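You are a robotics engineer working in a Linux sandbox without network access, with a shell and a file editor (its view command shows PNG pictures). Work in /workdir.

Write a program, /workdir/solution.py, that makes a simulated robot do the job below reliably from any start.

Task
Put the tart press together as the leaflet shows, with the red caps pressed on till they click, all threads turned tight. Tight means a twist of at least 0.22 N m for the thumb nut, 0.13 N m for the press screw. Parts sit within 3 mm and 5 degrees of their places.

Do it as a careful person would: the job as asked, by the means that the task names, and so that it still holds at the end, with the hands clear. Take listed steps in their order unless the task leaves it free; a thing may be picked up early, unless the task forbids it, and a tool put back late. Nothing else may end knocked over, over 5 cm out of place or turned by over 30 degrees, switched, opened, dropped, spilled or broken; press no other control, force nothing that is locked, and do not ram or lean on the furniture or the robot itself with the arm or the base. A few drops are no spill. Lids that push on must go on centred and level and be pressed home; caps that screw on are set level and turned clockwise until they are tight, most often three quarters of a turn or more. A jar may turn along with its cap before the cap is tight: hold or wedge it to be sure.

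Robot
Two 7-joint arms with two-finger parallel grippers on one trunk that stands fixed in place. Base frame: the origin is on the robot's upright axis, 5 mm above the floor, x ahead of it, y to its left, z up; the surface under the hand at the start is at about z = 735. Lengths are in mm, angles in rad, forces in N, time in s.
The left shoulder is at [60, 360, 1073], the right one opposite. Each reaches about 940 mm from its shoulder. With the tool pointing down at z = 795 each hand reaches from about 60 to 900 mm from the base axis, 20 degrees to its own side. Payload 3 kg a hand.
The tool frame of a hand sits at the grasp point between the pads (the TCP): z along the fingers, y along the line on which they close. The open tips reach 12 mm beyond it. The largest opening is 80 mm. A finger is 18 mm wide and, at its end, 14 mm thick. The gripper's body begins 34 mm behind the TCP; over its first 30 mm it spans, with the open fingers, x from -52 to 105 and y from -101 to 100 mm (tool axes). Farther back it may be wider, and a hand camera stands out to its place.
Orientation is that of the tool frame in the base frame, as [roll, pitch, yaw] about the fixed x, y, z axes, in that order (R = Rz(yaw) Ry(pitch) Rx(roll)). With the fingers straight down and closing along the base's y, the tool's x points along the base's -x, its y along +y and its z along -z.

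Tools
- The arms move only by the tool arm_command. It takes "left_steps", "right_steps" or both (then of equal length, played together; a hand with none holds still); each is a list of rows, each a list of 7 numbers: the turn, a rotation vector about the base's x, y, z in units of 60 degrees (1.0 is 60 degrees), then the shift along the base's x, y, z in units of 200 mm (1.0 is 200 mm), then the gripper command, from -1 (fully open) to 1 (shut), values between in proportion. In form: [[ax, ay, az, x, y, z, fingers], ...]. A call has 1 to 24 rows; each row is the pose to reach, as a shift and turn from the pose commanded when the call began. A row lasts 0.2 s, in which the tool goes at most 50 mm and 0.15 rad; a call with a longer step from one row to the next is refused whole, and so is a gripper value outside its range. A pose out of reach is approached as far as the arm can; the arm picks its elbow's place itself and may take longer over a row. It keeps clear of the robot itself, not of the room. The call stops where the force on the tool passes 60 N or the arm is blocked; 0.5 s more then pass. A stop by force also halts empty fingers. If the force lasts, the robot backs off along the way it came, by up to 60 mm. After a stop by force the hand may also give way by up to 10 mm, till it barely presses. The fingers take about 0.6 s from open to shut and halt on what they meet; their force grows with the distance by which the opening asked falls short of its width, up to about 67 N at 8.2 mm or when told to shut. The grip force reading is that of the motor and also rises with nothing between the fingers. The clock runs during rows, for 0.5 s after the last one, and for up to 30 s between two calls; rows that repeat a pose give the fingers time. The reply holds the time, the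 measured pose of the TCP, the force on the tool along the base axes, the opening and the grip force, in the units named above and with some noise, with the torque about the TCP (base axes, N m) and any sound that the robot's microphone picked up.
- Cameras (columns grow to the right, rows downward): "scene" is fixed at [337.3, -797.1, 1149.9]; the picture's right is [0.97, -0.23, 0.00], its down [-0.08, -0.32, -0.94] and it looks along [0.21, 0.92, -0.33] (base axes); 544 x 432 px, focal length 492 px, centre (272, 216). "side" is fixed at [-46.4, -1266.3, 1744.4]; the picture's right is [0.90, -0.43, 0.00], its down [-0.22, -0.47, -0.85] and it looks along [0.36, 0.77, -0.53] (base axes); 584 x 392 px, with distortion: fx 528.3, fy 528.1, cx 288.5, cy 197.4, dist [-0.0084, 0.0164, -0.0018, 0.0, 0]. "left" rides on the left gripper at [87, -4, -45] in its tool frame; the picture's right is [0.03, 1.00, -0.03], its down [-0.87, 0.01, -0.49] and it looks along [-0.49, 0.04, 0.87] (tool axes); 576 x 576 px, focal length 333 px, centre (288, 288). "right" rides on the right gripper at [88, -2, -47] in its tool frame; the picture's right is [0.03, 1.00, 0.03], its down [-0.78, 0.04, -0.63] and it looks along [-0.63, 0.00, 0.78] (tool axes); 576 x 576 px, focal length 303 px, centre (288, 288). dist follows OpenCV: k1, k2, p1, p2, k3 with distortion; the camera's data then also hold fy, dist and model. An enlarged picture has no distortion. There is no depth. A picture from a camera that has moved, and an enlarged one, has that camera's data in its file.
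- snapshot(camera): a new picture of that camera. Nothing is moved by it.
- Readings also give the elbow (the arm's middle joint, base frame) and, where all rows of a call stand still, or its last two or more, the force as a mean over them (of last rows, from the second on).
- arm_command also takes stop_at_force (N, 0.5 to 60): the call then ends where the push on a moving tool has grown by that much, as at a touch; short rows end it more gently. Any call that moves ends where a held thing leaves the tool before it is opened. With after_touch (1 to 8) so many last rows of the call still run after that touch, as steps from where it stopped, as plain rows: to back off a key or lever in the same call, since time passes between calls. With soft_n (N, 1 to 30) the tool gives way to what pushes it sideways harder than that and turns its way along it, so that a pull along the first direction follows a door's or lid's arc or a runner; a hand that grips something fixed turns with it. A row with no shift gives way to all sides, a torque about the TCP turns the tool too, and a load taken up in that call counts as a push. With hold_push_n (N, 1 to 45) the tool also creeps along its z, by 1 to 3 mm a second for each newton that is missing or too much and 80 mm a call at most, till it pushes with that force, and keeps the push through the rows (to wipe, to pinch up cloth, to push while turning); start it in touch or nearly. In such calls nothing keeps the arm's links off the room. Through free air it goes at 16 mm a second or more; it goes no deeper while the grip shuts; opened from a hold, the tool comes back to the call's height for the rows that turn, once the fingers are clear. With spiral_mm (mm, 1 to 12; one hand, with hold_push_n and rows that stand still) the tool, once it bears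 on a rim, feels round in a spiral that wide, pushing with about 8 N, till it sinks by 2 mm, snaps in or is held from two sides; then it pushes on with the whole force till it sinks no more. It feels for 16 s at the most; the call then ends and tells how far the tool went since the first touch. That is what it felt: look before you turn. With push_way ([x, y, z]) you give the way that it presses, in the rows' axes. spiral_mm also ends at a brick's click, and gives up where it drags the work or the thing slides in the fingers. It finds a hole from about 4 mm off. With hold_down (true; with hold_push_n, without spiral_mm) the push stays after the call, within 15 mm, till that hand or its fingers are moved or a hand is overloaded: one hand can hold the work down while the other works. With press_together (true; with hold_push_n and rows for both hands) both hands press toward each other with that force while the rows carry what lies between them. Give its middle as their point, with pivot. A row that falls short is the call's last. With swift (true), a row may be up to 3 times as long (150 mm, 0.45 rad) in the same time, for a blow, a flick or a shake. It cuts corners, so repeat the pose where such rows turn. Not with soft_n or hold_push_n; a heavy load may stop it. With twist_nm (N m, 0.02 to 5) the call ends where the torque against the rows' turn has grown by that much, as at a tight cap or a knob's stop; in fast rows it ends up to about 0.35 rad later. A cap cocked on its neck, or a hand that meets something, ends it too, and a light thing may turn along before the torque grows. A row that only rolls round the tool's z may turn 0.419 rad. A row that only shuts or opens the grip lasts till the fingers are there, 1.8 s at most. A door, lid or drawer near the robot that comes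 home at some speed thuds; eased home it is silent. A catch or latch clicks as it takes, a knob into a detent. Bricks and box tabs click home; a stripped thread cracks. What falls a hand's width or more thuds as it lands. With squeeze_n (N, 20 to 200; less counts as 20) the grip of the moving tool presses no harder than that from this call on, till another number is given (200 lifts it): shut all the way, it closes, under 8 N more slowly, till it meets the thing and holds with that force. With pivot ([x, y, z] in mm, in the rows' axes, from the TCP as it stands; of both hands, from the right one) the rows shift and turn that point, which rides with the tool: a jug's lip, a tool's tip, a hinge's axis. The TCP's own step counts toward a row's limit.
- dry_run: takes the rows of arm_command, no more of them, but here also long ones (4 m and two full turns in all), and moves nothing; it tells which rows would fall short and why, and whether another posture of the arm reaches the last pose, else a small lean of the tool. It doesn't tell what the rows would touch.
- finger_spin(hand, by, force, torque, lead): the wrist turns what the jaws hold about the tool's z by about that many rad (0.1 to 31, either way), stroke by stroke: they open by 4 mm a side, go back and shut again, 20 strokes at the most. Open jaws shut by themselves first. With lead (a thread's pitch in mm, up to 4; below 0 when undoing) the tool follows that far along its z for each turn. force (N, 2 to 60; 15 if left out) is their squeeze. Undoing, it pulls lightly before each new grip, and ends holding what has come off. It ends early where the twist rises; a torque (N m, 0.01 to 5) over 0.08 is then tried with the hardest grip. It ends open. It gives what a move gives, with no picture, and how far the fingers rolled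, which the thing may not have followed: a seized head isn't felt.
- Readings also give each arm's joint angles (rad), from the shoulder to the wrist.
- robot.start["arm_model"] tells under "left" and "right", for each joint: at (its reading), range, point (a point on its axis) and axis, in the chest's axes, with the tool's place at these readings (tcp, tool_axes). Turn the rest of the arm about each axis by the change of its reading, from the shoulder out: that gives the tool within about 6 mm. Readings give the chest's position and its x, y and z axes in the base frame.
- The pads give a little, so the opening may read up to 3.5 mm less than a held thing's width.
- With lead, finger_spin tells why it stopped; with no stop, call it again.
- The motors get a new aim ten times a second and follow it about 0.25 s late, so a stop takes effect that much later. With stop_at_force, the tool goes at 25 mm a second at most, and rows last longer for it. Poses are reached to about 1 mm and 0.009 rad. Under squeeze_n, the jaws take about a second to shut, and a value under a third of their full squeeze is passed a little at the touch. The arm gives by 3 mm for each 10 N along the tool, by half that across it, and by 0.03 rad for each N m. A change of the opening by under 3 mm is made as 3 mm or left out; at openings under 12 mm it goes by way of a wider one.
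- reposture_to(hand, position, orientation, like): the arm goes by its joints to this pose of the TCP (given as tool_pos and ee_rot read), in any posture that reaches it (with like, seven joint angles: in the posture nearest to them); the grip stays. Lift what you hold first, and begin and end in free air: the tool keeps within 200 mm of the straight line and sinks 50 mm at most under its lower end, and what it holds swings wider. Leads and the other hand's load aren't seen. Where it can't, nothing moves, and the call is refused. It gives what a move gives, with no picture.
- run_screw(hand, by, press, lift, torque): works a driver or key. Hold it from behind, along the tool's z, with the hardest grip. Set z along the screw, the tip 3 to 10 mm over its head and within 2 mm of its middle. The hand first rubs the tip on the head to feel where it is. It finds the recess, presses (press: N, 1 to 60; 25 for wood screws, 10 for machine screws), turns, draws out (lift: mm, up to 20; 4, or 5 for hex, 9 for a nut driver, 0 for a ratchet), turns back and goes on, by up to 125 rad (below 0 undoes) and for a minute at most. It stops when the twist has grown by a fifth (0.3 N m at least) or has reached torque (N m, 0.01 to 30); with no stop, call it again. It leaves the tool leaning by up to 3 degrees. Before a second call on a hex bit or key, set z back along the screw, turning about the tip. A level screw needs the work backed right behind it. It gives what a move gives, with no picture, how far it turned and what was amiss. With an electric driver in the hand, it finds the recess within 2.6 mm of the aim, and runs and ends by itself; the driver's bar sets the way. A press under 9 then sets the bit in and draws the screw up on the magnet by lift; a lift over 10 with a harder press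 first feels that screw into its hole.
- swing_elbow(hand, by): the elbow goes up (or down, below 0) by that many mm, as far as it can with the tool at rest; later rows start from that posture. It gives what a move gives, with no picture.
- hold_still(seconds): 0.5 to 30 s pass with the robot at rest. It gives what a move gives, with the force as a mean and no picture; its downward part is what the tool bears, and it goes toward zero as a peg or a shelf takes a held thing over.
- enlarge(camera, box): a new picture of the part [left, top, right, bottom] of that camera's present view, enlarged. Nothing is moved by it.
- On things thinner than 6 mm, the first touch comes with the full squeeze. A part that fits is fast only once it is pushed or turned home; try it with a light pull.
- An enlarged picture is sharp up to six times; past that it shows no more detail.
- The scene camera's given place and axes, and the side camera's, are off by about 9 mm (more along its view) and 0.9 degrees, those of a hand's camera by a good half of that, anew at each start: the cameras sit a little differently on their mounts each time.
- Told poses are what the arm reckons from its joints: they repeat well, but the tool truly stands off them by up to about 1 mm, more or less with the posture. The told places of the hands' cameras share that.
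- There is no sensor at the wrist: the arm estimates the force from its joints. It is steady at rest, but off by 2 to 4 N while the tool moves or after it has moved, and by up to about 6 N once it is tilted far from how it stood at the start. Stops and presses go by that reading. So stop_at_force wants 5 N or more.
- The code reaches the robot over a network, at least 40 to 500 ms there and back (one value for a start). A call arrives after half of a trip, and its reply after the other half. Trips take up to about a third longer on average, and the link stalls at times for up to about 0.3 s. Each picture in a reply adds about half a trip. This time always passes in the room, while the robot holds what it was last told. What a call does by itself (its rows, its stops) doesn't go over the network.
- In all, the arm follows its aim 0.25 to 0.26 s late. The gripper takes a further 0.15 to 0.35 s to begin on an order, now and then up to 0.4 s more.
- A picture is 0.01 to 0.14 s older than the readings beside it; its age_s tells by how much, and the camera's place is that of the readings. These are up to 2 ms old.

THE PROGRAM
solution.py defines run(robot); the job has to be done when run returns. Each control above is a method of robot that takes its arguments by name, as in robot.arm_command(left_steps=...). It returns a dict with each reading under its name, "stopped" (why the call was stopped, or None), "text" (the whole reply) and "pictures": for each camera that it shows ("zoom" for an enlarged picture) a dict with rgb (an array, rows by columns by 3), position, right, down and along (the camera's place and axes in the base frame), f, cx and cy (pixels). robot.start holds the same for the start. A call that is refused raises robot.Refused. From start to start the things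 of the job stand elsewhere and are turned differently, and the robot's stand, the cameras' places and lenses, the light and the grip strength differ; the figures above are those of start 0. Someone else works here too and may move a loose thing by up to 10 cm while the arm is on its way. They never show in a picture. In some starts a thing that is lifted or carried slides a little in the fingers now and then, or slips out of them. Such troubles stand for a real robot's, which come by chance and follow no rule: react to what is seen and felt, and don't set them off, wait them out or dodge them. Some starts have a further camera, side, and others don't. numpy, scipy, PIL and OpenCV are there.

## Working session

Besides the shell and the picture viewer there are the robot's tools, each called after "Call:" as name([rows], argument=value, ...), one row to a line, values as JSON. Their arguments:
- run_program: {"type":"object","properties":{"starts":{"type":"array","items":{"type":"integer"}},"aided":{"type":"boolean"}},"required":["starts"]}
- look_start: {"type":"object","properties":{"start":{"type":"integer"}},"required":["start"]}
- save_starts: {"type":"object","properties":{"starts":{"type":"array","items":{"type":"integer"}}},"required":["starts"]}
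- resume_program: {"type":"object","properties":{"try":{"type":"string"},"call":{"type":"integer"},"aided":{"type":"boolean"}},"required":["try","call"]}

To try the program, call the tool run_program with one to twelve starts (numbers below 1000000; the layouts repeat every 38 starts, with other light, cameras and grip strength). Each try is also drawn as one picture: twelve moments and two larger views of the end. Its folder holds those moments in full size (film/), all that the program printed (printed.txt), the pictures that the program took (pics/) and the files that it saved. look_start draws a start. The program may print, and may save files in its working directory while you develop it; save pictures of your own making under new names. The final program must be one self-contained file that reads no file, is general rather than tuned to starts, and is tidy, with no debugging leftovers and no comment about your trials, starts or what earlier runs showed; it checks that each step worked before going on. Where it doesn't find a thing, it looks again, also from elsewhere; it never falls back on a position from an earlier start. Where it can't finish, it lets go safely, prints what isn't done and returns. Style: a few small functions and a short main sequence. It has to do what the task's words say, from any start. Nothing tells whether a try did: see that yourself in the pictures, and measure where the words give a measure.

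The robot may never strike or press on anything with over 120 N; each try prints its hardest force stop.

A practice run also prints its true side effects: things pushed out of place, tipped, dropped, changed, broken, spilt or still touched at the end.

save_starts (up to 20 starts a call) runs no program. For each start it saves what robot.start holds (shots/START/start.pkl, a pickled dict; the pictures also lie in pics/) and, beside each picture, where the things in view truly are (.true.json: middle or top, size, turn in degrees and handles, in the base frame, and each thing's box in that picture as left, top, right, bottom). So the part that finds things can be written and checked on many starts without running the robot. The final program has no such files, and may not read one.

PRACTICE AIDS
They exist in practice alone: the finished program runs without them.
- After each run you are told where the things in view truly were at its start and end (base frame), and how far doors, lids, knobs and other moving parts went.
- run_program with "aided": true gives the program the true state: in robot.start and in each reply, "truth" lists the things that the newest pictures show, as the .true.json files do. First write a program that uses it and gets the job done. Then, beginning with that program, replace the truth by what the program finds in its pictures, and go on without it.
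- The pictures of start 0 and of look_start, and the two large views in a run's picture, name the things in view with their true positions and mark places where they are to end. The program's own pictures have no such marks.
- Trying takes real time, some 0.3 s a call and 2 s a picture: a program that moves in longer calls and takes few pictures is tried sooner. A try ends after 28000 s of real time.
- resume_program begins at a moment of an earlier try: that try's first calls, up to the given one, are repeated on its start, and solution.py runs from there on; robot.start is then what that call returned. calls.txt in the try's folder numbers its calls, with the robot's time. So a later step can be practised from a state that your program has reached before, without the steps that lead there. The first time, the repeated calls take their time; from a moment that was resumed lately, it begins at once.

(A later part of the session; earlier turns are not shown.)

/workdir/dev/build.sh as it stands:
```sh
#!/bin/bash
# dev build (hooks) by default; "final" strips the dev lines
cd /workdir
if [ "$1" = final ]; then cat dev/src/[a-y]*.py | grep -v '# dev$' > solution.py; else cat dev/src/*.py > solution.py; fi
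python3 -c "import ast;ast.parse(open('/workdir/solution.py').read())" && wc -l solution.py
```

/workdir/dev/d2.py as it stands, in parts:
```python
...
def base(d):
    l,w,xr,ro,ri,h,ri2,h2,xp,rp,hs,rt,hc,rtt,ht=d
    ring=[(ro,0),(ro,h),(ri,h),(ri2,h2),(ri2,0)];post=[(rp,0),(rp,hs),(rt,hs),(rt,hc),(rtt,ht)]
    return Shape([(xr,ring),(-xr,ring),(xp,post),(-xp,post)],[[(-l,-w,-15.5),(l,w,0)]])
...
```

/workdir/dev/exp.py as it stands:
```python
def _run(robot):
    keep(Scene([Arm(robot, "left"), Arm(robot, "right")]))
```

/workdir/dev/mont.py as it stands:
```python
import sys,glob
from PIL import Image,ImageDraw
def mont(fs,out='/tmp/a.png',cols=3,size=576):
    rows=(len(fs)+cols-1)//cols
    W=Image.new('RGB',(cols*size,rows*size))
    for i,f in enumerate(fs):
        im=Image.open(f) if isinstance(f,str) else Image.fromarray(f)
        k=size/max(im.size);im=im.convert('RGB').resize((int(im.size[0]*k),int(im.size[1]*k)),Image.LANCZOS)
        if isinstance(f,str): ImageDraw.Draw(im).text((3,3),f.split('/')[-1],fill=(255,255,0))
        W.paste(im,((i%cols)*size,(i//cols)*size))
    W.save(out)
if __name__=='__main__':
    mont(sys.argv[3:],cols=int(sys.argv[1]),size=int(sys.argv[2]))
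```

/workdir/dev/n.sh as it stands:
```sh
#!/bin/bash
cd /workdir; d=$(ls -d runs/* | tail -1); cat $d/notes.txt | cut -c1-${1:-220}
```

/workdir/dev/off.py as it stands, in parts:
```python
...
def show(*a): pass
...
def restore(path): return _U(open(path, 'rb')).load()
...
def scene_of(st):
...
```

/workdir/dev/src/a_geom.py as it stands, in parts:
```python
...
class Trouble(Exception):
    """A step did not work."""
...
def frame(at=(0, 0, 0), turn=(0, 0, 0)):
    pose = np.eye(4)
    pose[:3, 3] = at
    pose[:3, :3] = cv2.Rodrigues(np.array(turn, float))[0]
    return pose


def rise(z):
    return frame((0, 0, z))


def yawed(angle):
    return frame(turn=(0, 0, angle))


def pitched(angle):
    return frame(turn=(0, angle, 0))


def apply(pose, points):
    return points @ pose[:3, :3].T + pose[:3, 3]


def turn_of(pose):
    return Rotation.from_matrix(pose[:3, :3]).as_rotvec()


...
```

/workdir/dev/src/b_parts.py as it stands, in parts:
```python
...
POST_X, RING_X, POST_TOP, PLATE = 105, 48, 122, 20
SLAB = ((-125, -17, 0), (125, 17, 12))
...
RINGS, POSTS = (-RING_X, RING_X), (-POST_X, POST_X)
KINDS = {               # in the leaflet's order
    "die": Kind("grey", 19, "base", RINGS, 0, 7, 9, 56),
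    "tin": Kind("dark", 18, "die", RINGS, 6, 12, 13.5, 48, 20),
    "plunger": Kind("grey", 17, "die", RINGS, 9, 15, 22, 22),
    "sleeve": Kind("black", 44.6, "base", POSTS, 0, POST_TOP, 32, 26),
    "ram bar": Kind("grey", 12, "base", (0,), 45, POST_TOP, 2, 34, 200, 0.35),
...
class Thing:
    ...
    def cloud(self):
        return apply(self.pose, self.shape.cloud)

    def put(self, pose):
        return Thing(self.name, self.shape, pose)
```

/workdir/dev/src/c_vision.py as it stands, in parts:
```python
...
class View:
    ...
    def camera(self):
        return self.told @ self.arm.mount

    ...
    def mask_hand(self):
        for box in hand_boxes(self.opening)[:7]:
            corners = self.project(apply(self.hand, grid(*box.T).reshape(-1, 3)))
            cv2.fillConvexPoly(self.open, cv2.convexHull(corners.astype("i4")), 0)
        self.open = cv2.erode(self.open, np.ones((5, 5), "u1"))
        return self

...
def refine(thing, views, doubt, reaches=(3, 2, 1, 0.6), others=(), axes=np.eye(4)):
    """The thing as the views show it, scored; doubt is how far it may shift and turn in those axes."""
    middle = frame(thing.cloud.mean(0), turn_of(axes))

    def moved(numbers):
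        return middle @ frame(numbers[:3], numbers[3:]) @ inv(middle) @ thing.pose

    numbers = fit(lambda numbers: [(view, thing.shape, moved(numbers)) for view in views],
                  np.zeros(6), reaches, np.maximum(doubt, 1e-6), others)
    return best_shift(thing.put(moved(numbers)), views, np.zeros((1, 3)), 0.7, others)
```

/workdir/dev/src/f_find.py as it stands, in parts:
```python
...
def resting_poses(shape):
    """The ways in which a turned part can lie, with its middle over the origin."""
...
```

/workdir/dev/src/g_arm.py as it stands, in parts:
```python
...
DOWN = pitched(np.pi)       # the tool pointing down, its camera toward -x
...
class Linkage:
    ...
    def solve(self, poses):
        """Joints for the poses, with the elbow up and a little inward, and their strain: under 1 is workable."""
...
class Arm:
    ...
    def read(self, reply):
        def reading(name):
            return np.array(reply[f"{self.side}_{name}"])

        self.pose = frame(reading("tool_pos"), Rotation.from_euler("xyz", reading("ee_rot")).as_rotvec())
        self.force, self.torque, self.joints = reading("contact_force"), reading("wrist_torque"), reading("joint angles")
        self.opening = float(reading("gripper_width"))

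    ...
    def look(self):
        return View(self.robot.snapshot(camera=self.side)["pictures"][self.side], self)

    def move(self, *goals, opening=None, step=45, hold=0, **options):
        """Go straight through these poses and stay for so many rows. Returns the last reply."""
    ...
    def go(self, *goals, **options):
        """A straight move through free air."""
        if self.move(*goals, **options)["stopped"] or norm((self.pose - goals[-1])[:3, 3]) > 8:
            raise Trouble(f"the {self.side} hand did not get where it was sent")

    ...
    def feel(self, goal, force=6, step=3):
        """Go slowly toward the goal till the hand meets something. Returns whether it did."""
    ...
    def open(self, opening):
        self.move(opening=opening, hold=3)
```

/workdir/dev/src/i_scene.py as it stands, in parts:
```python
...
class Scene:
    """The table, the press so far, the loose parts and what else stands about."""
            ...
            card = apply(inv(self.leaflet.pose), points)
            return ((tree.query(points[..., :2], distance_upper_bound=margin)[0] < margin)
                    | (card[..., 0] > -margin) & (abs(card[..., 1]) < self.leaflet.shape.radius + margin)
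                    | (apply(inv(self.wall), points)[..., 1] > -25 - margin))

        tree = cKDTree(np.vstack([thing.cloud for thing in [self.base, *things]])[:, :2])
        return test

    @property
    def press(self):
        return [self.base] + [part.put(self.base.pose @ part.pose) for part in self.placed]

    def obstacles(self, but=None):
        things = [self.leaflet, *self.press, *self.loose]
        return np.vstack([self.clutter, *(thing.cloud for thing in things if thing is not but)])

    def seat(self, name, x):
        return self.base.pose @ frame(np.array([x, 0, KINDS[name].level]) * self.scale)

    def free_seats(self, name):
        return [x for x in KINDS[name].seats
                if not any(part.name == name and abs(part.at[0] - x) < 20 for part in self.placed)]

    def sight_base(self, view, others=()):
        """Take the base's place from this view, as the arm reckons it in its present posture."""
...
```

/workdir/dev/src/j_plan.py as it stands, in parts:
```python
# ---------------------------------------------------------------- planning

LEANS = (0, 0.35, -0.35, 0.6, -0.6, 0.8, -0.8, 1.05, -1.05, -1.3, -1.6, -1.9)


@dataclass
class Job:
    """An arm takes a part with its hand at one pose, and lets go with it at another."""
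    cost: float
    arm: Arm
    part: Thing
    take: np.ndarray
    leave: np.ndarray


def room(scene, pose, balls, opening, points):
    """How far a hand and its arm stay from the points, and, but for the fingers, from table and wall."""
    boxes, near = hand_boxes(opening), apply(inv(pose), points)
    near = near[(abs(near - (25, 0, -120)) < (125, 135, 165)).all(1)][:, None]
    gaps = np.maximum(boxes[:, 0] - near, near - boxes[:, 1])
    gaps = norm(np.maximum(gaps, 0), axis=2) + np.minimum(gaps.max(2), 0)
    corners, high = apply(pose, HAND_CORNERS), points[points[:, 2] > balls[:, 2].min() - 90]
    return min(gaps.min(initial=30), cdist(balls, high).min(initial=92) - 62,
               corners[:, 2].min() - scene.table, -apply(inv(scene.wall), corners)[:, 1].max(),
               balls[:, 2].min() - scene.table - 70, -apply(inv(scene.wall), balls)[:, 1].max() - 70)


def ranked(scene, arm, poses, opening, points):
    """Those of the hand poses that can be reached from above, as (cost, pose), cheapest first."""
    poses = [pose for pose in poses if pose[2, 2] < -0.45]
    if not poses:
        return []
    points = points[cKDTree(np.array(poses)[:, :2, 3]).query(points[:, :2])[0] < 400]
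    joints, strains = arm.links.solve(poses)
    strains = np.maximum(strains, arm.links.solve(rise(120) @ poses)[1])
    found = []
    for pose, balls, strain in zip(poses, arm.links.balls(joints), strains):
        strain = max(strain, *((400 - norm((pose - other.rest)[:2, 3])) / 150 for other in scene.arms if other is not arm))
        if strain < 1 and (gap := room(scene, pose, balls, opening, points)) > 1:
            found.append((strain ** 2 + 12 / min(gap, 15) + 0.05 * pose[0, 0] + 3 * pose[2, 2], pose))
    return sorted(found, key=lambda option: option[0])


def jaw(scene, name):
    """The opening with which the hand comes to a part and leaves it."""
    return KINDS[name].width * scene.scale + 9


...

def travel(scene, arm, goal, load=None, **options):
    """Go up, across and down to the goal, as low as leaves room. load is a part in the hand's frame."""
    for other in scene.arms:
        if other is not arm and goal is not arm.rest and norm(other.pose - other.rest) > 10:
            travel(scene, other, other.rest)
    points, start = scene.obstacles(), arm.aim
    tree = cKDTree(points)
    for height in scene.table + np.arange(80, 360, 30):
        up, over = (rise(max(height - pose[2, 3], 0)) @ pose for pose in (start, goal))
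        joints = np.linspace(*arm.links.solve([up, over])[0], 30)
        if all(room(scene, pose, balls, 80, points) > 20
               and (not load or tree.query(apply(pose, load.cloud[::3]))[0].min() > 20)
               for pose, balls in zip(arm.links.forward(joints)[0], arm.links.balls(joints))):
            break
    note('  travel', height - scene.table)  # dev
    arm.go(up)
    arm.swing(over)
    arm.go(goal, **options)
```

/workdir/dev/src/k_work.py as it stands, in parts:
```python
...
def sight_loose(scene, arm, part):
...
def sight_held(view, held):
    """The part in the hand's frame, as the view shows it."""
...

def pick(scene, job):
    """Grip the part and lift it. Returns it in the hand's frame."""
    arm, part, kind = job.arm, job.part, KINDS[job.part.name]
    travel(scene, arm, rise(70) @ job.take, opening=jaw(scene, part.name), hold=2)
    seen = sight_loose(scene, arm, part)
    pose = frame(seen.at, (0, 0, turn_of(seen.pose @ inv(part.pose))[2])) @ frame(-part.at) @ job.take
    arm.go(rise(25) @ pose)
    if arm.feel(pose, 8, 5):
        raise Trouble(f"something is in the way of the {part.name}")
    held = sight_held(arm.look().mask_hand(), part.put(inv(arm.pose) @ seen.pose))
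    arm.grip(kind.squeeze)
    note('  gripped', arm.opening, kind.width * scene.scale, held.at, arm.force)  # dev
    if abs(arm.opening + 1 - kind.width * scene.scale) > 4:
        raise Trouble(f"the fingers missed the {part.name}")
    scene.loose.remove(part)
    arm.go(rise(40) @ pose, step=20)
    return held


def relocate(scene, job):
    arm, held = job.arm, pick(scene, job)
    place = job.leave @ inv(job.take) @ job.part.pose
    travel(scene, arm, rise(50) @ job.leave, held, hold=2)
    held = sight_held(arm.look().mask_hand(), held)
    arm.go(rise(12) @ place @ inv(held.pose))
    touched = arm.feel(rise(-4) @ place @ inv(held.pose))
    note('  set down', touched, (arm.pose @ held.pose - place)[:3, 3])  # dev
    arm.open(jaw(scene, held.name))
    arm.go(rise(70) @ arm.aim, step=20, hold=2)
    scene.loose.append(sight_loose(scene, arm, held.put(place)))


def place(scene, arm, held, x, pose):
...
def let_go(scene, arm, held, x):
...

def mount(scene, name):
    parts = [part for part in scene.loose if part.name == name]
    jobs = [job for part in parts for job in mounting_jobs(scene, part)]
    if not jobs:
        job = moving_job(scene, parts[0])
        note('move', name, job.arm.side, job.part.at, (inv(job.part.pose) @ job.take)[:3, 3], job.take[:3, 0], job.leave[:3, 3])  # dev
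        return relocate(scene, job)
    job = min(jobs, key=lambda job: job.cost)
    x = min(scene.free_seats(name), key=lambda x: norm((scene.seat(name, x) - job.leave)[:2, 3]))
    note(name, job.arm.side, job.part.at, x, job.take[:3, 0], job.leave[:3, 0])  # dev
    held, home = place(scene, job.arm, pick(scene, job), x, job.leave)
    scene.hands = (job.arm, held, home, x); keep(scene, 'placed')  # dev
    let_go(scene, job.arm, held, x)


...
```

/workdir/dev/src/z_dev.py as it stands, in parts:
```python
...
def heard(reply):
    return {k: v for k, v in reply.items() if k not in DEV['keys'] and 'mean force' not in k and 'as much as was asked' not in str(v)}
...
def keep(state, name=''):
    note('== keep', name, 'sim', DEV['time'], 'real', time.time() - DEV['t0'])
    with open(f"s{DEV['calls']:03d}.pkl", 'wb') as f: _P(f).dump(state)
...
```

View /tmp/b.png

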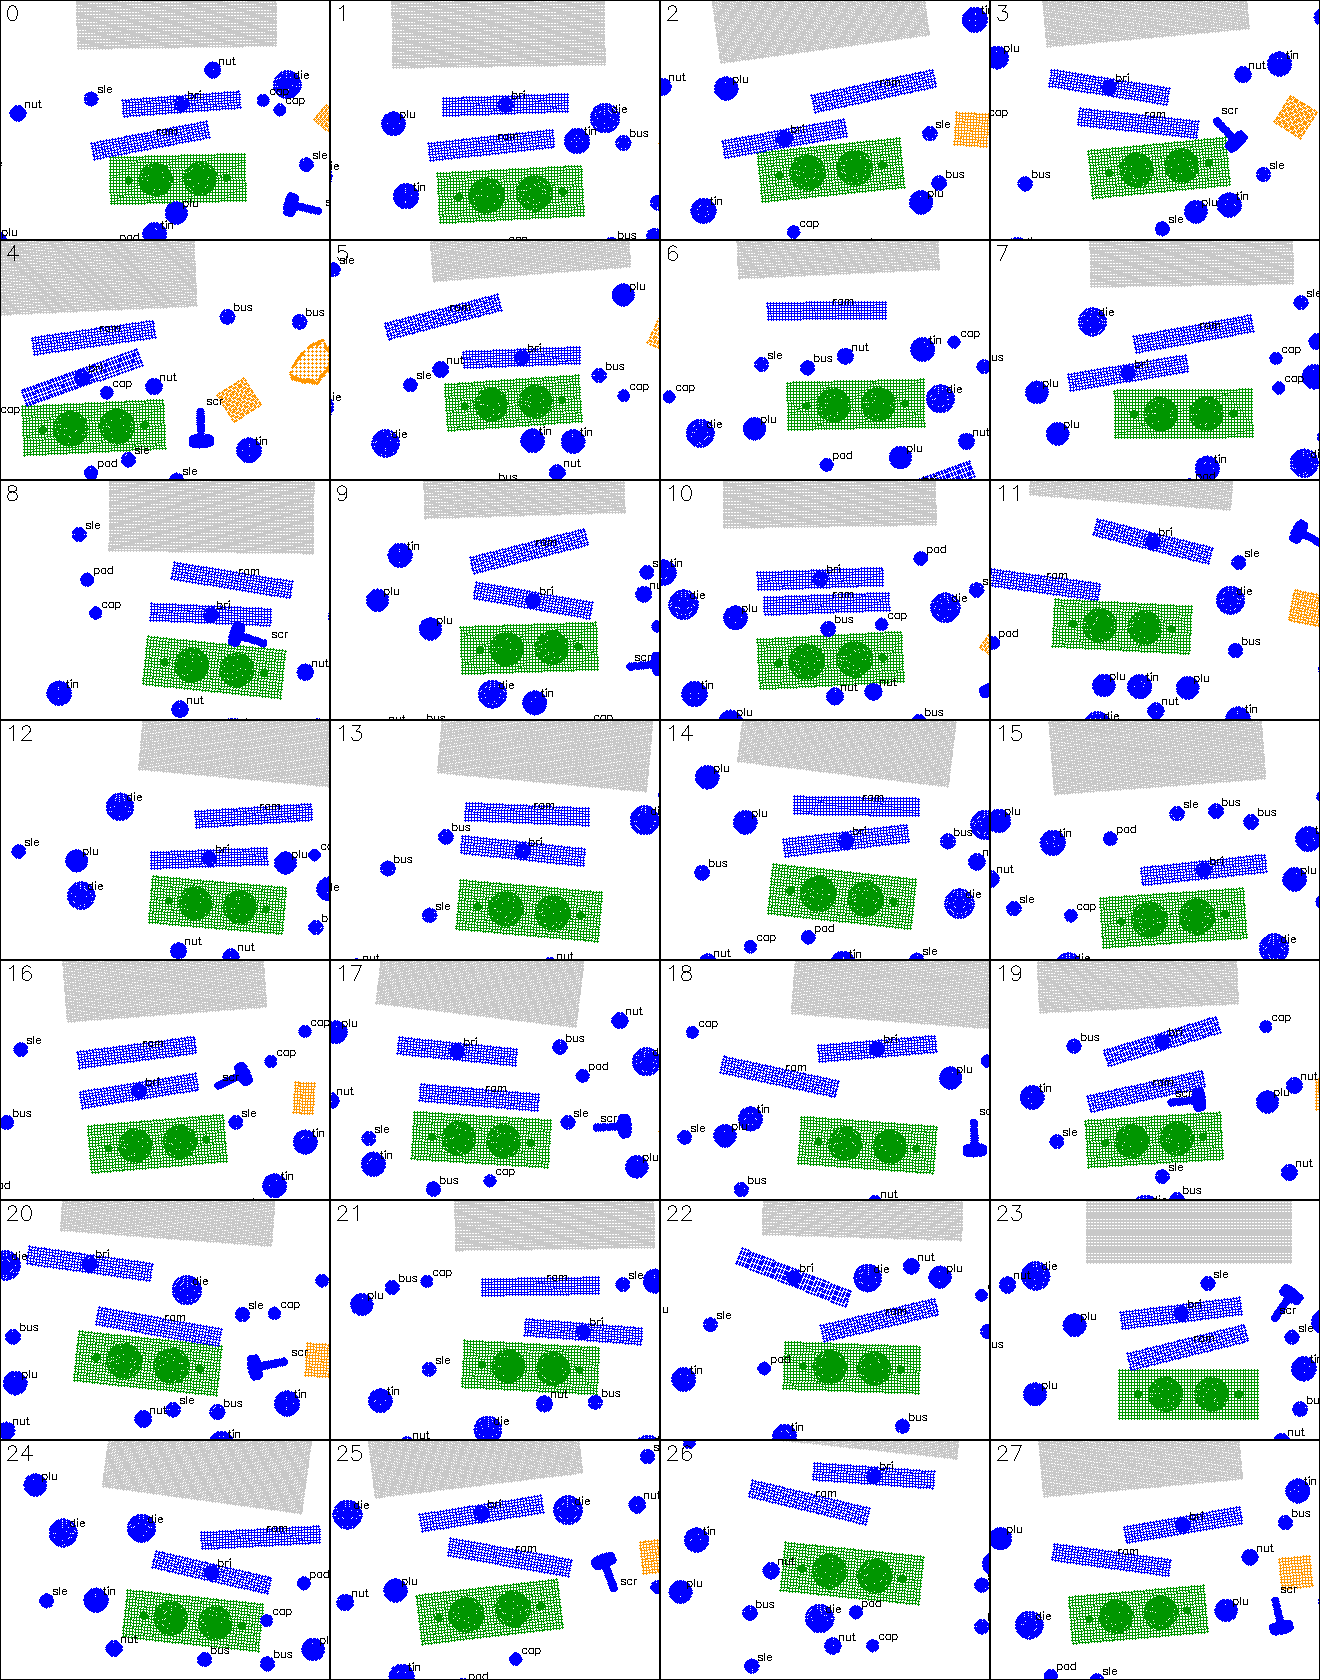

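```bash
cd /workdir/dev
python3 - <<'EOF'
p='src/j_plan.py';s=open(p).read()
room=s[s.index("def room("):s.index("def ranked(")]
travel=s[s.index("def travel("):]
s='''# ---------------------------------------------------------------- planning

LEANS = (0, 0.2, -0.2, 0.35, -0.35, 0.6, -0.6, 0.8, -0.8, 1.05, -1.05, -1.3, -1.6, -1.9)
SLACK = 9       # by so much the jaws are wider than a part as they come and go


@dataclass
class Job:
    """An arm takes hold of a part with its hand at one pose, and lets go with it at another."""
    action: str
    cost: float
    arm: Arm
    part: Thing
    width: float
    take: np.ndarray
    leave: np.ndarray = None


def cheapest(jobs):
    return min((job for job in jobs if job.cost < np.inf), key=lambda job: job.cost, default=None)


'''+room+'''def costs(scene, arm, poses, width, points):
    """How awkward it is to come down to each of the hand poses; infinite where it cannot be done."""
    poses, found = np.array(poses), np.full(len(poses), np.inf)
    points = points[cKDTree(poses[:, :2, 3]).query(points[:, :2])[0] < 400]
    joints, strains = arm.links.solve(poses)
    other, = (other for other in scene.arms if other is not arm)
    strains = np.max([strains, arm.links.solve(rise(120) @ poses)[1], 1.45 + poses[:, 2, 2],
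                      (400 - norm((poses - other.rest)[:, :2, 3], axis=1)) / 150], 0)
    for n, (pose, balls, strain) in enumerate(zip(poses, arm.links.balls(joints), strains)):
        if strain < 1 and (gap := room(scene, pose, balls, width + SLACK, points)) > 1.5:
            found[n] = strain ** 2 + 12 / min(gap, 15) + 0.05 * pose[0, 0] + 3 * (1 + pose[2, 2])
    return found


def grip_on(scene, name, lean, offset=0):
    """The hand's pose in the frame of a part that it grips; a lean above zero raises the camera."""
    height = max(KINDS[name].tips * scene.scale + 5, 5 * np.cos(lean) + 9 * abs(np.sin(lean)) + 1)
    return frame((offset, 0, height), (0, lean, 0)) @ rise(7) @ DOWN


def turns(part, count):
    """The turns about its axis that leave a part the same, and its y axis level."""
    up = part.pose[2, :3]
    if part.shape.boxes or abs(up[2]) > 0.97:
        return [yawed(angle) for angle in np.linspace(0, 2 * np.pi, 2 if part.shape.boxes else count, False)]
    return [yawed(np.arctan2(up[1], up[0]) + half) for half in (0, np.pi)]


def usual_takes(scene, part, count=72):
    return [part.pose @ turn @ grip_on(scene, part.name, KINDS[part.name].lean) for turn in turns(part, count)]


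def any_takes(scene, part):
    """All hand poses at which the part can be gripped, in lists by its width there."""
    offsets = range(-60, 61, 15) if part.shape.boxes else (0,)
    yield scene.width(part.name), [part.pose @ turn @ grip_on(scene, part.name, lean, offset)
                                   for turn, lean, offset in product(turns(part, 36), LEANS, offsets)]
    if part.name == "screw":        # by the faces of its knob
        low, high = part.shape.turned[0][1][-2:, 1]
        rim = frame((14 * scene.scale, 0, (low + high) / 2), (0, np.pi / 2, 0))
        yield high - low, [part.pose @ turns(part, 1)[0] @ rim @ yawed(side) @ pitched(lean) @ rise(7) @ DOWN
                           for side, lean in product((-np.pi / 2, np.pi / 2), LEANS[:7])]


def drop(scene, name):
    """How far a part slides down its post by itself, since the post's top would meet the palm."""
    kind = KINDS[name]
    return max((POST_TOP - kind.level - kind.tips) * scene.scale - 42, 0) * (kind.seats == POSTS)


def mounting_jobs(scene, part):
    """The ways to bring the part straight to a free seat."""
    name, width, points = part.name, scene.width(part.name), scene.obstacles(part)
    seats = [rise(drop(scene, name)) @ scene.seat(name, x) for x in scene.free_seats(name)]
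    takes, leaves = usual_takes(scene, part), [pose for seat in seats for pose in usual_takes(scene, part.put(seat))]
    high = points[points[:, 2] > seats[0][2, 3] + KINDS[name].tips * scene.scale + 1]
    for arm in scene.arms:
        first, second = costs(scene, arm, takes, width, points), costs(scene, arm, leaves, width, high)
        yield Job("mount", first.min() + second.min() + norm(arm.pose[:3, 3] - part.at) / 1000,
                  arm, part, width, takes[first.argmin()], leaves[second.argmin()])


def gaps_at(scene, part, places):
    """How far the part would stay from all else at each of the places, as seen from above."""
    tree = cKDTree(scene.obstacles(part)[:, :2])
    return np.array([tree.query(apply(place, part.shape.cloud[::3])[:, :2])[0].min() for place in places])


def handiness(scene, part, places):
    """What it would cost each arm to take the part in the usual way from each of the places."""
    takes = [take for place in places for take in usual_takes(scene, part.put(place), 4)]
    return np.array([costs(scene, arm, takes, scene.width(part.name), scene.obstacles(part)).reshape(len(places), -1).min(1)
                     for arm in scene.arms])


def moving_jobs(scene, part):
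    """The ways to carry the part to a roomy place on the table. All but the screw are to stand upright there."""
    rest = next(resting_poses(part.shape)) if part.name == "screw" else np.eye(4)
    places = np.array([frame((x, y, scene.table), (0, 0, turn)) @ rest for x, y, turn in
                       product(range(380, 741, 40), range(-400, 401, 40), np.arange(8) * np.pi / 4)])
    gaps, points = gaps_at(scene, part, places), scene.obstacles(part)
    remote = norm(places[:, :2, 3] - (480, 0), axis=1) / 200 + 100 / gaps.clip(1, 80)
    chosen = [n for n in remote.argsort()[:200] if gaps[n] > 20]
    places, later = places[chosen], remote[chosen] + handiness(scene, part, places[chosen]).clip(0, 8).sum(0)
    for arm, (width, takes) in product(scene.arms, any_takes(scene, part)):
        first = costs(scene, arm, takes, width, points) + norm(np.array(takes)[:, :2, 3] - part.middle[:2], axis=1) / 30
        for n in first.argsort()[:min(3, np.isfinite(first).sum())]:
            leaves = places @ inv(part.pose) @ takes[n]
            second = costs(scene, arm, leaves, width, points) + later
            yield Job("move", first[n] + second.min(), arm, part, width, takes[n], leaves[second.argmin()])


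def sliding_jobs(scene, bar, width=40):
    """The ways to slide a bar to a handier place under the two fingertips."""
    skew = np.arctan(np.tan(turn_of(scene.base.pose @ inv(bar.pose))[2])).clip(-0.4, 0.4)
    paths = np.array([[frame(bar.at + shift * share, (0, 0, turn * share)) @ frame(-bar.at) for share in np.linspace(0, 1, 9)]
                      for shift in level_shifts(90, 15) for turn in (0, skew)])
    gaps = gaps_at(scene, bar, paths.reshape(-1, 4, 4) @ bar.pose).reshape(len(paths), -1)
    free = gaps.min(1) >= min(gaps[0, 0] - 0.5, 6)
    paths, ends, points = paths[free], paths[free, -1] @ bar.pose, scene.obstacles(bar)
    later = (handiness(scene, bar, ends).min(0).clip(0, 12) + 30 / gaps[free, -1].clip(5, 25)
             + norm((ends - bar.pose)[:, :3, 3], axis=1) / 100)
    now = later[norm(ends - bar.pose, axis=(1, 2)).argmin()]
    for arm, side, lean in product(scene.arms, (-np.pi / 2, np.pi / 2), LEANS[:7]):
        take = (bar.pose @ frame((0, 0, SLAB[1][2] * scene.scale), (0, 0, side)) @ pitched(lean)
                @ frame((-8 * np.sign(lean), 0, 12)) @ DOWN)
        for n in later.argsort()[:min(2, (later < now - 1).sum())]:
            yield Job("slide", costs(scene, arm, paths[n, ::2] @ take, width, points).max() + later[n],
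                      arm, bar, width, take, paths[n, -1] @ take)


def next_job(scene, name):
    """Mount a part of that name if one is at hand; else bring it to hand; else clear what hems it in."""
    parts = [part for part in scene.loose if part.name == name]
    if not parts:
        raise Trouble(f"no {name} is to be seen")
    if job := cheapest(job for part in parts for job in mounting_jobs(scene, part)):
        return job
    for part in sorted(scene.loose, key=lambda part: cdist(part.cloud, parts[0].cloud).min())[:4]:
        if job := cheapest([*moving_jobs(scene, part), *(sliding_jobs(scene, part) if part.shape.boxes else ())]):
            return job
    raise Trouble(f"the {name} is out of the hands' reach")


'''+travel
open(p,'w').write(s)
p='src/b_parts.py';s=open(p).read()
s=s.replace('''    def put(self''','''    @property
    def middle(self):
        return self.cloud.mean(0)

    def put(self''')
open(p,'w').write(s)
p='src/i_scene.py';s=open(p).read()
s=s.replace('''    def seat(self''','''    def width(self, name):
        return KINDS[name].width * self.scale

    def seat(self''')
open(p,'w').write(s)
EOF
sed -i 's/thing.cloud.mean(0)/thing.middle/' src/*.py
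cat > tplan.py <<'EOF'
exec(open('/workdir/dev/off.py').read())
def note(*a): pass
for a in sys.argv[1:]:
    sc=scene_of(int(a)) if a.isdigit() else restore(a); t0=time.time()
    out=[f'{a}:']
    for name in KINDS:
        for k in range(8):
            if not sc.free_seats(name): break
            try: j=next_job(sc,name)
            except Trouble as e: j=None
            if j is None or k==7:
                out.append(f'{name}:NONE'); part=[p for p in sc.loose if p.name==name][0]; j=Job('mount',0,None,part,0,None,sc.base.pose)
            if j.action=='mount':
                x=min(sc.free_seats(name),key=lambda x:norm((sc.seat(name,x)-j.leave)[:2,3]))
                if j.cost>7.5: out.append(f'{name}:c{j.cost:.0f}')
                sc.loose.remove(j.part); sc.placed.append(Thing(name,sc.shapes[name],inv(sc.base.pose)@sc.seat(name,x)))
            else:
                g=inv(j.part.pose)@j.take
                out.append(f"{j.part.name[:3]}{'' if j.part.name==name else '!'}:{j.action}("+(f'{g[0,3]:.0f},' if j.part.shape.boxes else '')+f"{np.arccos(-j.take[2,2].clip(-1,1)):.1f},c{j.cost:.0f})")
                j.part.pose=j.leave@inv(g)
    print(' '.join(out),f'{time.time()-t0:.0f}s',flush=True)
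EOF
export OMP_NUM_THREADS=1 OPENBLAS_NUM_THREADS=1; python3 tplan.py $(seq 0 13) > /tmp/a.txt 2>&1 & python3 tplan.py $(seq 14 27) > /tmp/b.txt 2>&1; wait; cat /tmp/a.txt /tmp/b.txt
```

```text
Still running in the background as job /tmp/bash_jobs.1000/2aad1f6a1e11 (pid 4286).
```

```bash
cat /tmp/a.txt /tmp/b.txt
```

```text
0: ram:slide(0,0.2,c6) nut:move(0.2,c6) scr:move(0.0,c8) 32s
1: ram bar:c10 cap:move(0.3,c6) scr:move(0.3,c8) 22s
2: tin:move(0.3,c8) bri:slide(-0,0.2,c6) 23s
3: ram:slide(0,0.0,c5) nut:move(0.6,c7) screw:NONE 28s
4: tin:move(0.2,c7) ram:slide(0,0.0,c8) bus:move(0.2,c6) cap:move(0.2,c7) bri:slide(0,0.2,c4) nut:move(0.2,c6) 57s
5: sle:move(0.4,c6) ram bar:c8 bri:slide(-0,0.0,c4) 24s
6: die:move(0.2,c7) ram:slide(-0,0.2,c4) scr:move(0.0,c8) 28s
7: bri:slide(0,0.2,c4) scr:move(0.3,c8) 23s
8: bri!:slide(0,0.2,c6) bri!:move(0,0.0,c8) ram:slide(0,0.2,c4) nut:move(0.2,c6) scr:move(0.4,c9) 57s
9: die:move(0.2,c6) ram:slide(-0,0.2,c5) bri:slide(-0,0.0,c4) 29s
10: bri!:slide(0,0.0,c4) ram:slide(0,0.0,c7) bus:move(0.2,c9) cap:move(0.2,c7) nut:move(0.2,c6) nut:move(0.2,c7) scr:move(0.0,c8) 91s
11: sle:move(0.0,c6) bri:slide(-0,0.2,c5) scr:move(0.3,c8) 25s
12: ram:slide(0,0.0,c4) bri:slide(0,0.0,c4) 31s
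13: ram:slide(-0,0.0,c6) bri:slide(0,0.0,c4) scr:move(0.3,c8) 33s
14: ram:slide(0,0.2,c7) bri:slide(0,0.0,c4) 30s
15: ram:slide(0,0.0,c4) bri:slide(-0,0.0,c4) nut:move(0.4,c6) 43s
16: ram:slide(-0,0.0,c4) bri:slide(0,0.0,c4) scr:move(0.0,c8) 30s
17: ram:slide(0,0.0,c6) bri:slide(0,0.0,c3) scr:move(0.3,c8) 36s
18: cap:move(0.2,c6) bri:slide(-0,0.0,c4) scr:move(0.3,c8) 21s
19: ram:slide(0,0.0,c5) bri:slide(-0,0.3,c4) nut:move(0.2,c6) scr:move(0.3,c9) 35s
20: ram:slide(0,0.0,c5) bri:slide(0,0.0,c3) scr:move(0.0,c8) 33s
21: ram:slide(-0,0.0,c4) bush:c9 bri:slide(0,0.2,c4) nut:move(0.2,c6) scr:move(0.3,c8) 47s
22: die:move(0.2,c5) ram:slide(-0,0.0,c4) 25s
23: ram:slide(0,0.2,c9) scr:move(0.0,c8) 24s
24: tin:move(0.2,c6) plu:move(0.2,c6) ram:slide(0,0.0,c5) bri!:slide(0,0.0,c4) pad!:move(0.0,c5) bri!:move(0,0.0,c6) nut!:move(0.0,c7) pad!:move(0.0,c6) pad!:move(0.0,c6) cap:NONE nut:c9 screw:c8 145s
25: sle:move(0.6,c8) bri:slide(0,0.3,c4) scr:move(0.0,c8) 24s
```

```bash
cd /workdir/dev; tail -2 /tmp/b.txt; python3 - <<'EOF'
p='src/k_work.py';s=open(p).read()
s=s.replace('''def pick(scene, job):
    """Grip the part and lift it. Returns it in the hand's frame."""
    arm, part, kind = job.arm, job.part, KINDS[job.part.name]
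    travel(scene, arm, rise(70) @ job.take, opening=jaw(scene, part.name), hold=2)
    seen = sight_loose(scene, arm, part)
    pose = frame(seen.at, (0, 0, turn_of(seen.pose @ inv(part.pose))[2])) @ frame(-part.at) @ job.take
    arm.go(rise(25) @ pose)
''','''def approach(scene, job):
    """Look at the part from above and bring the hand close. Returns the part and the hand's pose on it, as seen."""
    arm, part = job.arm, job.part
    travel(scene, arm, rise(70) @ job.take, opening=job.width + SLACK, hold=2)
    seen = sight_loose(scene, arm, part)
    turn = np.angle(np.vdot(*(complex(*thing.pose[:2, 2 * (not part.shape.boxes)]) for thing in (part, seen))) + 1e-3)
    pose = frame(seen.at, (0, 0, turn)) @ frame(-part.at) @ job.take
    arm.go(rise(25) @ pose)
    return seen, pose


def slide(scene, job):
    arm, (bar, pose) = job.arm, approach(scene, job)
    touched = arm.feel(rise(-4) @ pose)
    note('  touch', touched, (arm.pose - pose)[:3, 3], arm.force)  # dev
    arm.move(rise(-2.5) @ arm.aim, hold=2)
    note('  press', (arm.pose - pose)[:3, 3], arm.force)  # dev
    shift = job.leave @ inv(job.take)
    arm.move(shift @ arm.aim, step=6)
    note('  slid', (arm.pose - shift @ pose)[:3, 3], arm.force)  # dev
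    arm.go(rise(70) @ arm.aim, step=20, hold=2)
    job.part.pose = shift @ bar.pose
    job.part.pose = sight_loose(scene, arm, job.part).pose


def pick(scene, job):
    """Grip the part and lift it. Returns it in the hand's frame."""
    arm, part, kind = job.arm, job.part, KINDS[job.part.name]
    seen, pose = approach(scene, job)
''')
s=s.replace("kind.width * scene.scale","job.width").replace('''    arm.open(jaw(scene, held.name))
    arm.go(rise(70)''','''    arm.open(job.width + SLACK)
    arm.go(rise(70)''').replace("jaw(scene, held.name)","scene.width(held.name) + SLACK")
s=s[:s.index("def mount(")]+'''def mount(scene, job):
    name = job.part.name
    x = min(scene.free_seats(name), key=lambda x: norm((scene.seat(name, x) - job.leave)[:2, 3]))
    held, home = place(scene, job.arm, pick(scene, job), x, job.leave)
    scene.hands = (job.arm, held, home, x); keep(scene, 'placed')  # dev
    if name == "cap": raise Trouble('stop')  # dev
    let_go(scene, job.arm, held, x)


ACTIONS = {"mount": mount, "move": relocate, "slide": slide}


def run(robot):
    scene = Scene([Arm(robot, "left"), Arm(robot, "right")])
    for name in KINDS:
        while scene.free_seats(name):
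            keep(scene, name)  # dev
            job = next_job(scene, name)
            note(job.action, job.part.name, job.arm.side, job.cost, job.part.at, job.take[:3, 0], job.leave[:3, 3], job.leave[:3, 0])  # dev
            ACTIONS[job.action](scene, job)


'''
open(p,'w').write(s)
EOF
rm exp.py; echo /workdir/runs/015_start0/s273.pkl > resume.txt; ./build.sh
```

```text
25: sle:move(0.6,c8) bri:slide(0,0.3,c4) scr:move(0.0,c8) 24s
26: ram:slide(0,0.2,c4) cap:move(0.8,c9) nut!:move(0.3,c7) scr!:move(0.3,c9) nut!:move(0.0,c6) nut!:move(0.0,c6) nut!:move(0.0,c6) nut!:move(0.0,c6) nut!:move(0.0,c6) bridge:NONE 97s
1219 solution.py
```

Call:
resume_program(try="015_start0", call=273, aided=true)

```text
start 0: the program ran to its end; ended at 700 s after 86 calls; force stops 0; side effects: press cap is still touched; picture: runs/018_start0/film.png
truly, at the start (base frame, mm): press die middle [605.0, 419.0, 744.0], turned -105.0 degrees; fluted tart tin middle [374.0, -148.0, 743.0], turned -85.0 degrees; press plunger middle [523.0, 28.0, 762.0], turned -65.0 degrees; stop sleeve middle [620.0, -232.0, 756.0], turned -159.0 degrees; guide bush middle [441.0, -84.0, 744.0], turned 46.0 degrees; press die middle [780.0, -194.0, 744.0], turned -137.0 degrees; fluted tart tin middle [481.0, 70.0, 743.0], turned -95.0 degrees; press plunger middle [466.0, 390.0, 762.0], turned -29.0 degrees; stop sleeve middle [751.0, 198.0, 756.0], turned -109.0 degrees; guide bush middle [568.0, -328.0, 744.0], turned -138.0 degrees; ram bar middle [668.0, 79.0, 740.0], turned -79.0 degrees; thrust pad middle [456.0, 153.0, 743.0], turned 27.0 degrees; press bridge middle [741.0, 17.0, 742.0], turned -86.0 degrees; plunger cap middle [729.0, -179.0, 743.0], turned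 -91.0 degrees; thumb nut middle [809.0, -46.0, 742.0], turned 1.0 degrees; plunger cap middle [748.0, -146.0, 743.0], turned -89.0 degrees
truly, at the end (base frame, mm): press die middle [590.0, 69.0, 762.0], turned -163.0 degrees; fluted tart tin middle [593.0, -20.0, 767.0], turned -23.0 degrees; press plunger middle [592.0, -20.0, 789.0], turned -3.0 degrees; stop sleeve middle [594.0, -73.0, 774.0], turned -156.0 degrees; guide bush middle [588.0, 122.0, 812.0], turned 48.0 degrees; press die middle [592.0, -20.0, 762.0], turned -75.0 degrees; fluted tart tin middle [590.0, 70.0, 767.0], turned -154.0 degrees; press plunger middle [589.0, 70.0, 789.0], turned -87.0 degrees; stop sleeve middle [588.0, 122.0, 774.0], turned -107.0 degrees; guide bush middle [594.0, -73.0, 809.0], turned -137.0 degrees; ram bar middle [591.0, 25.0, 801.0], turned 92.0 degrees; thrust pad middle [456.0, 153.0, 743.0], turned 27.0 degrees; press bridge middle [741.0, 17.0, 742.0], turned -86.0 degrees; plunger cap middle [729.0, -179.0, 743.0], turned -91.0 degrees; thumb nut middle [809.0, -46.0, 742.0], turned 1.0 degrees; plunger cap middle [589.0, 70.0, 816.0], turned 177.0 degrees
: raise Trouble('stop')  # dev
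                      ^^^^^^^^^^^^^^^^^^^^^
<run_path>.Trouble: stop
```

```bash
/workdir/dev/n.sh
```

```text
273 == keep ram bar sim 0 real 169.95
273 slide ram bar left 5.71 [669.06 79.20 733.68] [0.96 0.18 -0.20] [678.61 154.04 758.19] [0.98 0.03 -0.20]
273   travel 80.00
276   travel 80.00
280   loose [-0.96 0.21 -0.22] 0.77
282   touch True [0.15 -0.28 2.13] [-2.10 -0.30 0.40]
283   press [0.65 -0.38 2.03] [-1.30 -0.40 4.90]
284   slid [1.40 -0.70 2.03] [-0.20 -0.70 5.70]
286   loose [1.97 -1.82 -0.09] 0.74
286 == keep ram bar sim 557.80 real 204.85
286 mount ram bar left 3.41 [685.12 152.74 733.37] [0.04 -0.94 0.34] [591.24 21.79 810.39] [-0.03 0.94 0.34]
286   travel 110.00
290   loose [0.40 -0.63 0.34] 0.88
293   held [-3.32 0.16 16.02] [342.98 -1.39] 0.85
294   gripped 31.50 31.63 [-3.32 0.16 16.02] [-2.60 2.00 3.50]
295   travel 200.00
299   held [-3.61 0.13 16.15] [344.15 -1.46] 0.72
299   base [0.33 0.57 -0.43] 1.26 0.18
300   over [-0.43 -0.02 0.14] [-2.30 -0.98 2.84] [-2.00 0.40 -0.20]
302   down True [-0.23 -0.02 -1.24] 0.00 [0.70 -0.80 -1.50]
302 == keep placed sim 596.50 real 241.01
305   base [-0.22 0.88 -1.48] 0.91 0.80
305   seated [-0.88 -0.25 0.23] [-2.32 -0.45] 0.84
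305 == keep bush sim 600.50 real 244.65
305 mount bush right 4.53 [569.45 -328.80 733.68] [-1.00 -0.00 0.00] [593.83 -72.56 835.18] [-1.00 -0.03 -0.00]
305   travel 80.00
308   travel 80.00
312   loose [0.28 0.28 0.01] 0.85
315   held [-0.05 0.18 21.57] [3.65 3.56] 0.79
316   gripped 23.70 25.11 [-0.05 0.18 21.57] [-1.70 0.60 0.60]
317   travel 140.00
321   held [-0.26 0.18 21.49] [5.87 3.56] 0.84
321   base [0.40 -0.76 1.26] -0.01 0.67
322   over [-0.19 0.17 0.07] [0.06 -0.86 0.15] [-1.40 -1.10 -0.30]
323   down True [0.71 0.07 49.06] 18.46 [-1.40 -0.40 0.10]
323 == keep placed sim 634.30 real 271.05
326   base [0.03 -0.33 0.40] -0.88 0.70
326   seated [0.33 -0.08 3.34] [-1.09 0.54] 0.73
326 == keep bush sim 638.10 real 274.61
326 mount bush right 4.46 [441.73 -84.66 733.68] [-1.00 -0.00 -0.00] [588.59 121.61 836.84] [-1.00 -0.03 -0.00]
326   travel 80.00
330   loose [0.18 0.25 -0.02] 0.86
333   held [-0.19 0.07 21.31] [-3.26 -3.55] 0.80
334   gripped 23.70 25.11 [-0.19 0.07 21.31] [-1.10 -1.10 1.00]
335   travel 140.00
339   held [-0.25 0.17 21.22] [-1.95 -3.48] 0.82
339   base [-0.00 0.83 -0.29] 1.38 0.69
340   over [-0.66 -0.23 -0.37] [-2.11 -0.11 3.65] [-0.30 -0.30 0.20]
341   down False [0.64 0.07 18.53] 18.46 [3.00 -1.10 2.00]
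341 == keep placed sim 667.00 real 299.68
344   base [0.01 -0.12 -0.00] 0.43 0.72
344   seated [-0.13 -0.06 6.47] [-1.17 0.92] 0.74
344 == keep cap sim 670.90 real 303.00
344 mount cap right 2.74 [749.05 -145.78 733.68] [-0.77 -0.64 -0.00] [590.03 69.32 821.80] [-0.60 0.80 -0.00]
344   travel 170.00
348   loose [0.18 0.72 0.03] 0.89
351   held [-0.45 0.20 15.36] [6.98 -0.44] 0.79
352   gripped 19.30 20.46 [-0.45 0.20 15.36] [0.10 -1.10 2.50]
353   travel 140.00
357   held [-0.53 0.29 15.24] [8.19 -0.44] 0.81
357   base [-0.02 -0.02 0.08] 1.33 0.82
358   over [0.12 0.04 0.35] [0.67 0.46 -3.33] [-1.20 -1.00 1.10]
359   down True [0.82 -0.56 1.19] 0.00 [-0.90 -1.50 0.90]
359 == keep placed sim 699.70 real 329.12
359   File "solution.py", line 1151, in run
    ACTIONS[job.action](scene, job)
  File "solution.py", line 1137, in mount
    if name == "cap": raise Trouble('stop')  # dev
<run_path>.Trouble: stop
359 == end sim 699.70 real 329.13
```

```bash
cd /workdir/dev; cat > exp.py <<'EOF'
def _run(robot):
    scene = Scene([Arm(robot, "left"), Arm(robot, "right")])
    arm, held, home, x = scene.hands
    for k in range(16):
        r = arm.move(rise(-1) @ arm.aim, hold=1)
        note('cap', (arm.aim - home)[2, 3], (arm.pose - home)[:3, 3], arm.force)
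        if heard(r): note(r['text'][-200:])
        if arm.force[2] > 42: break
    sight_held(arm.look().mask_hand(), held)
    arm.move(rise(1) @ home)
    let_go(scene, arm, held, x)
    for bush in [p for p in scene.press if p.name == 'bush']:
        x = 105 * np.sign((inv(scene.base.pose) @ bush.pose)[0, 3])
        top = scene.seat('bush', x) @ rise(bush.shape.height)
        poses = [top @ yawed(a) @ pitched(0.72) @ frame((-8, 0, 12)) @ DOWN for a in np.arange(0, 6.28, .1)]
        pts = scene.obstacles(); pts = pts[pts[:, 2] > top[2, 3] + 8]
        c = costs(scene, arm, poses, 6, pts); pose = poses[c.argmin()]
        note('bush', c.min(), pose[:3, 2])
        travel(scene, arm, rise(70) @ pose, opening=15, hold=3)
        v = arm.look().mask_hand(); scene.sight_base(v); show(v, scene.base)
        pose = scene.seat('bush', x) @ rise(bush.shape.height) @ inv(top) @ pose
        arm.go(rise(15) @ pose, step=15)
        arm.feel(rise(-3) @ pose)
        for k in range(14):
            note('  push', (arm.aim - pose)[2, 3], (arm.pose - pose)[:3, 3], arm.force)
            if arm.force[2] > 35: break
            arm.move(rise(-1.5) @ arm.aim, hold=1)
        arm.go(rise(70) @ pose, step=15)
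    keep(scene)
EOF
echo /workdir/runs/018_start0/s359.pkl > resume.txt
```

```text
(no output)
```

Call:
resume_program(try="018_start0", call=359, aided=true)

```text
start 0: the program ran to its end; ended at 728 s after 20 calls; force stops 0; side effects: none; picture: runs/019_start0/film.png
truly, at the start (base frame, mm): press die middle [605.0, 419.0, 744.0], turned -105.0 degrees; fluted tart tin middle [374.0, -148.0, 743.0], turned -85.0 degrees; press plunger middle [523.0, 28.0, 762.0], turned -65.0 degrees; stop sleeve middle [620.0, -232.0, 756.0], turned -159.0 degrees; guide bush middle [441.0, -84.0, 744.0], turned 46.0 degrees; press die middle [780.0, -194.0, 744.0], turned -137.0 degrees; fluted tart tin middle [481.0, 70.0, 743.0], turned -95.0 degrees; press plunger middle [466.0, 390.0, 762.0], turned -29.0 degrees; stop sleeve middle [751.0, 198.0, 756.0], turned -109.0 degrees; guide bush middle [568.0, -328.0, 744.0], turned -138.0 degrees; ram bar middle [668.0, 79.0, 740.0], turned -79.0 degrees; thrust pad middle [456.0, 153.0, 743.0], turned 27.0 degrees; press bridge middle [741.0, 17.0, 742.0], turned -86.0 degrees; plunger cap middle [729.0, -179.0, 743.0], turned -91.0 degrees; thumb nut middle [809.0, -46.0, 742.0], turned 1.0 degrees; plunger cap middle [748.0, -146.0, 743.0], turned -89.0 degrees
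truly, at the end (base frame, mm): press die middle [590.0, 69.0, 762.0], turned -163.0 degrees; fluted tart tin middle [593.0, -20.0, 767.0], turned -23.0 degrees; press plunger middle [593.0, -20.0, 789.0], turned -3.0 degrees; stop sleeve middle [594.0, -73.0, 774.0], turned -156.0 degrees; guide bush middle [588.0, 123.0, 812.0], turned 48.0 degrees; press die middle [592.0, -20.0, 762.0], turned -75.0 degrees; fluted tart tin middle [590.0, 70.0, 767.0], turned -155.0 degrees; press plunger middle [589.0, 70.0, 789.0], turned -85.0 degrees; stop sleeve middle [588.0, 122.0, 774.0], turned -107.0 degrees; guide bush middle [594.0, -73.0, 809.0], turned -137.0 degrees; ram bar middle [591.0, 25.0, 801.0], turned 92.0 degrees; thrust pad middle [456.0, 153.0, 743.0], turned 27.0 degrees; press bridge middle [741.0, 17.0, 742.0], turned -86.0 degrees; plunger cap middle [729.0, -179.0, 743.0], turned -91.0 degrees; thumb nut middle [809.0, -46.0, 742.0], turned 1.0 degrees; plunger cap middle [589.0, 70.0, 815.0], turned 178.0 degrees
nd did not get where it was sent")
<run_path>.Trouble: the right hand did not get where it was sent
```

```bash
/workdir/dev/n.sh
```

```text
360 cap 0.19 [0.22 -0.66 1.29] [0.80 -2.50 2.70]
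361 cap -0.81 [0.52 -0.46 1.19] [-0.50 -4.30 5.10]
362    move right [-0.59 0.06 -3.00] [-2.06 -1.19 4.33] [0.40 -4.10 6.30]
362 cap 1.19 [0.42 -0.46 1.19] [0.40 -4.10 6.30]
363 cap 0.19 [0.52 -0.36 1.09] [0.20 -4.50 8.00]
364 cap -0.81 [0.62 -0.36 1.09] [-0.20 -4.80 9.60]
365 cap -1.81 [0.72 -0.26 0.99] [-0.70 -5.60 11.60]
366    move right [-0.11 0.53 -3.80] [-2.00 0.00 -0.00] [-1.40 -6.00 13.30]
366 cap 0.99 [0.92 -0.26 0.99] [-1.40 -6.00 13.30]
367 cap -0.01 [1.12 -0.06 0.89] [-2.20 -6.50 15.20]
368 cap -1.01 [1.32 0.04 0.79] [-2.70 -7.10 17.50]
369 cap -2.01 [1.42 0.14 0.79] [-3.70 -7.70 19.60]
370    move right [0.05 0.65 -3.80] [-1.99 2.00 -0.99] [-3.70 -6.30 20.50]
370 cap 0.79 [1.42 0.14 0.79] [-3.70 -6.30 20.50]
371 cap -0.21 [1.52 0.14 0.69] [-4.40 -6.90 22.50]
372 cap -1.21 [1.52 0.24 0.69] [-3.10 -7.50 23.70]
373    * arm_command {'heard': 'snap'}
373 cap -2.21 [1.72 -0.26 -0.11] [-3.10 -9.00 25.60]
373 , 1251.1]
right joints allow a turn about the tool's z of: [0.873, -5.76]
chest position: [-0.8, -0.0, 1073.0]
chest axes: [[1.0, 0.0, 0.0006], [0.0, 1.0, 0.0002], [-0.0006, -0.0002, 1.0]]
heard: snap
374    move right [-0.47 0.02 -3.10] [1.00 -2.00 -0.01] [-4.40 -10.60 27.70]
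374 cap -0.11 [1.72 -0.26 -0.11] [-4.40 -10.60 27.70]
375 cap -1.11 [1.72 -0.26 -0.11] [-5.50 -11.30 29.90]
376   held [-0.53 0.30 15.16] [11.25 -0.46] 0.73
379    move right [0.99 -1.39 13.92] [5.19 2.80 -3.68] [0.30 -0.40 -0.30]
379   File "<string>", line 11, in _run
  File "solution.py", line 1121, in let_go
    arm.go(rise(60) @ arm.aim, step=20, hold=2)
  File "solution.py", line 687, in go
    raise Trouble(f"the {self.side} hand did not get where it was sent")
<run_path>.Trouble: the right hand did not get where it was sent
379 == end sim 727.60 real 205.16
```

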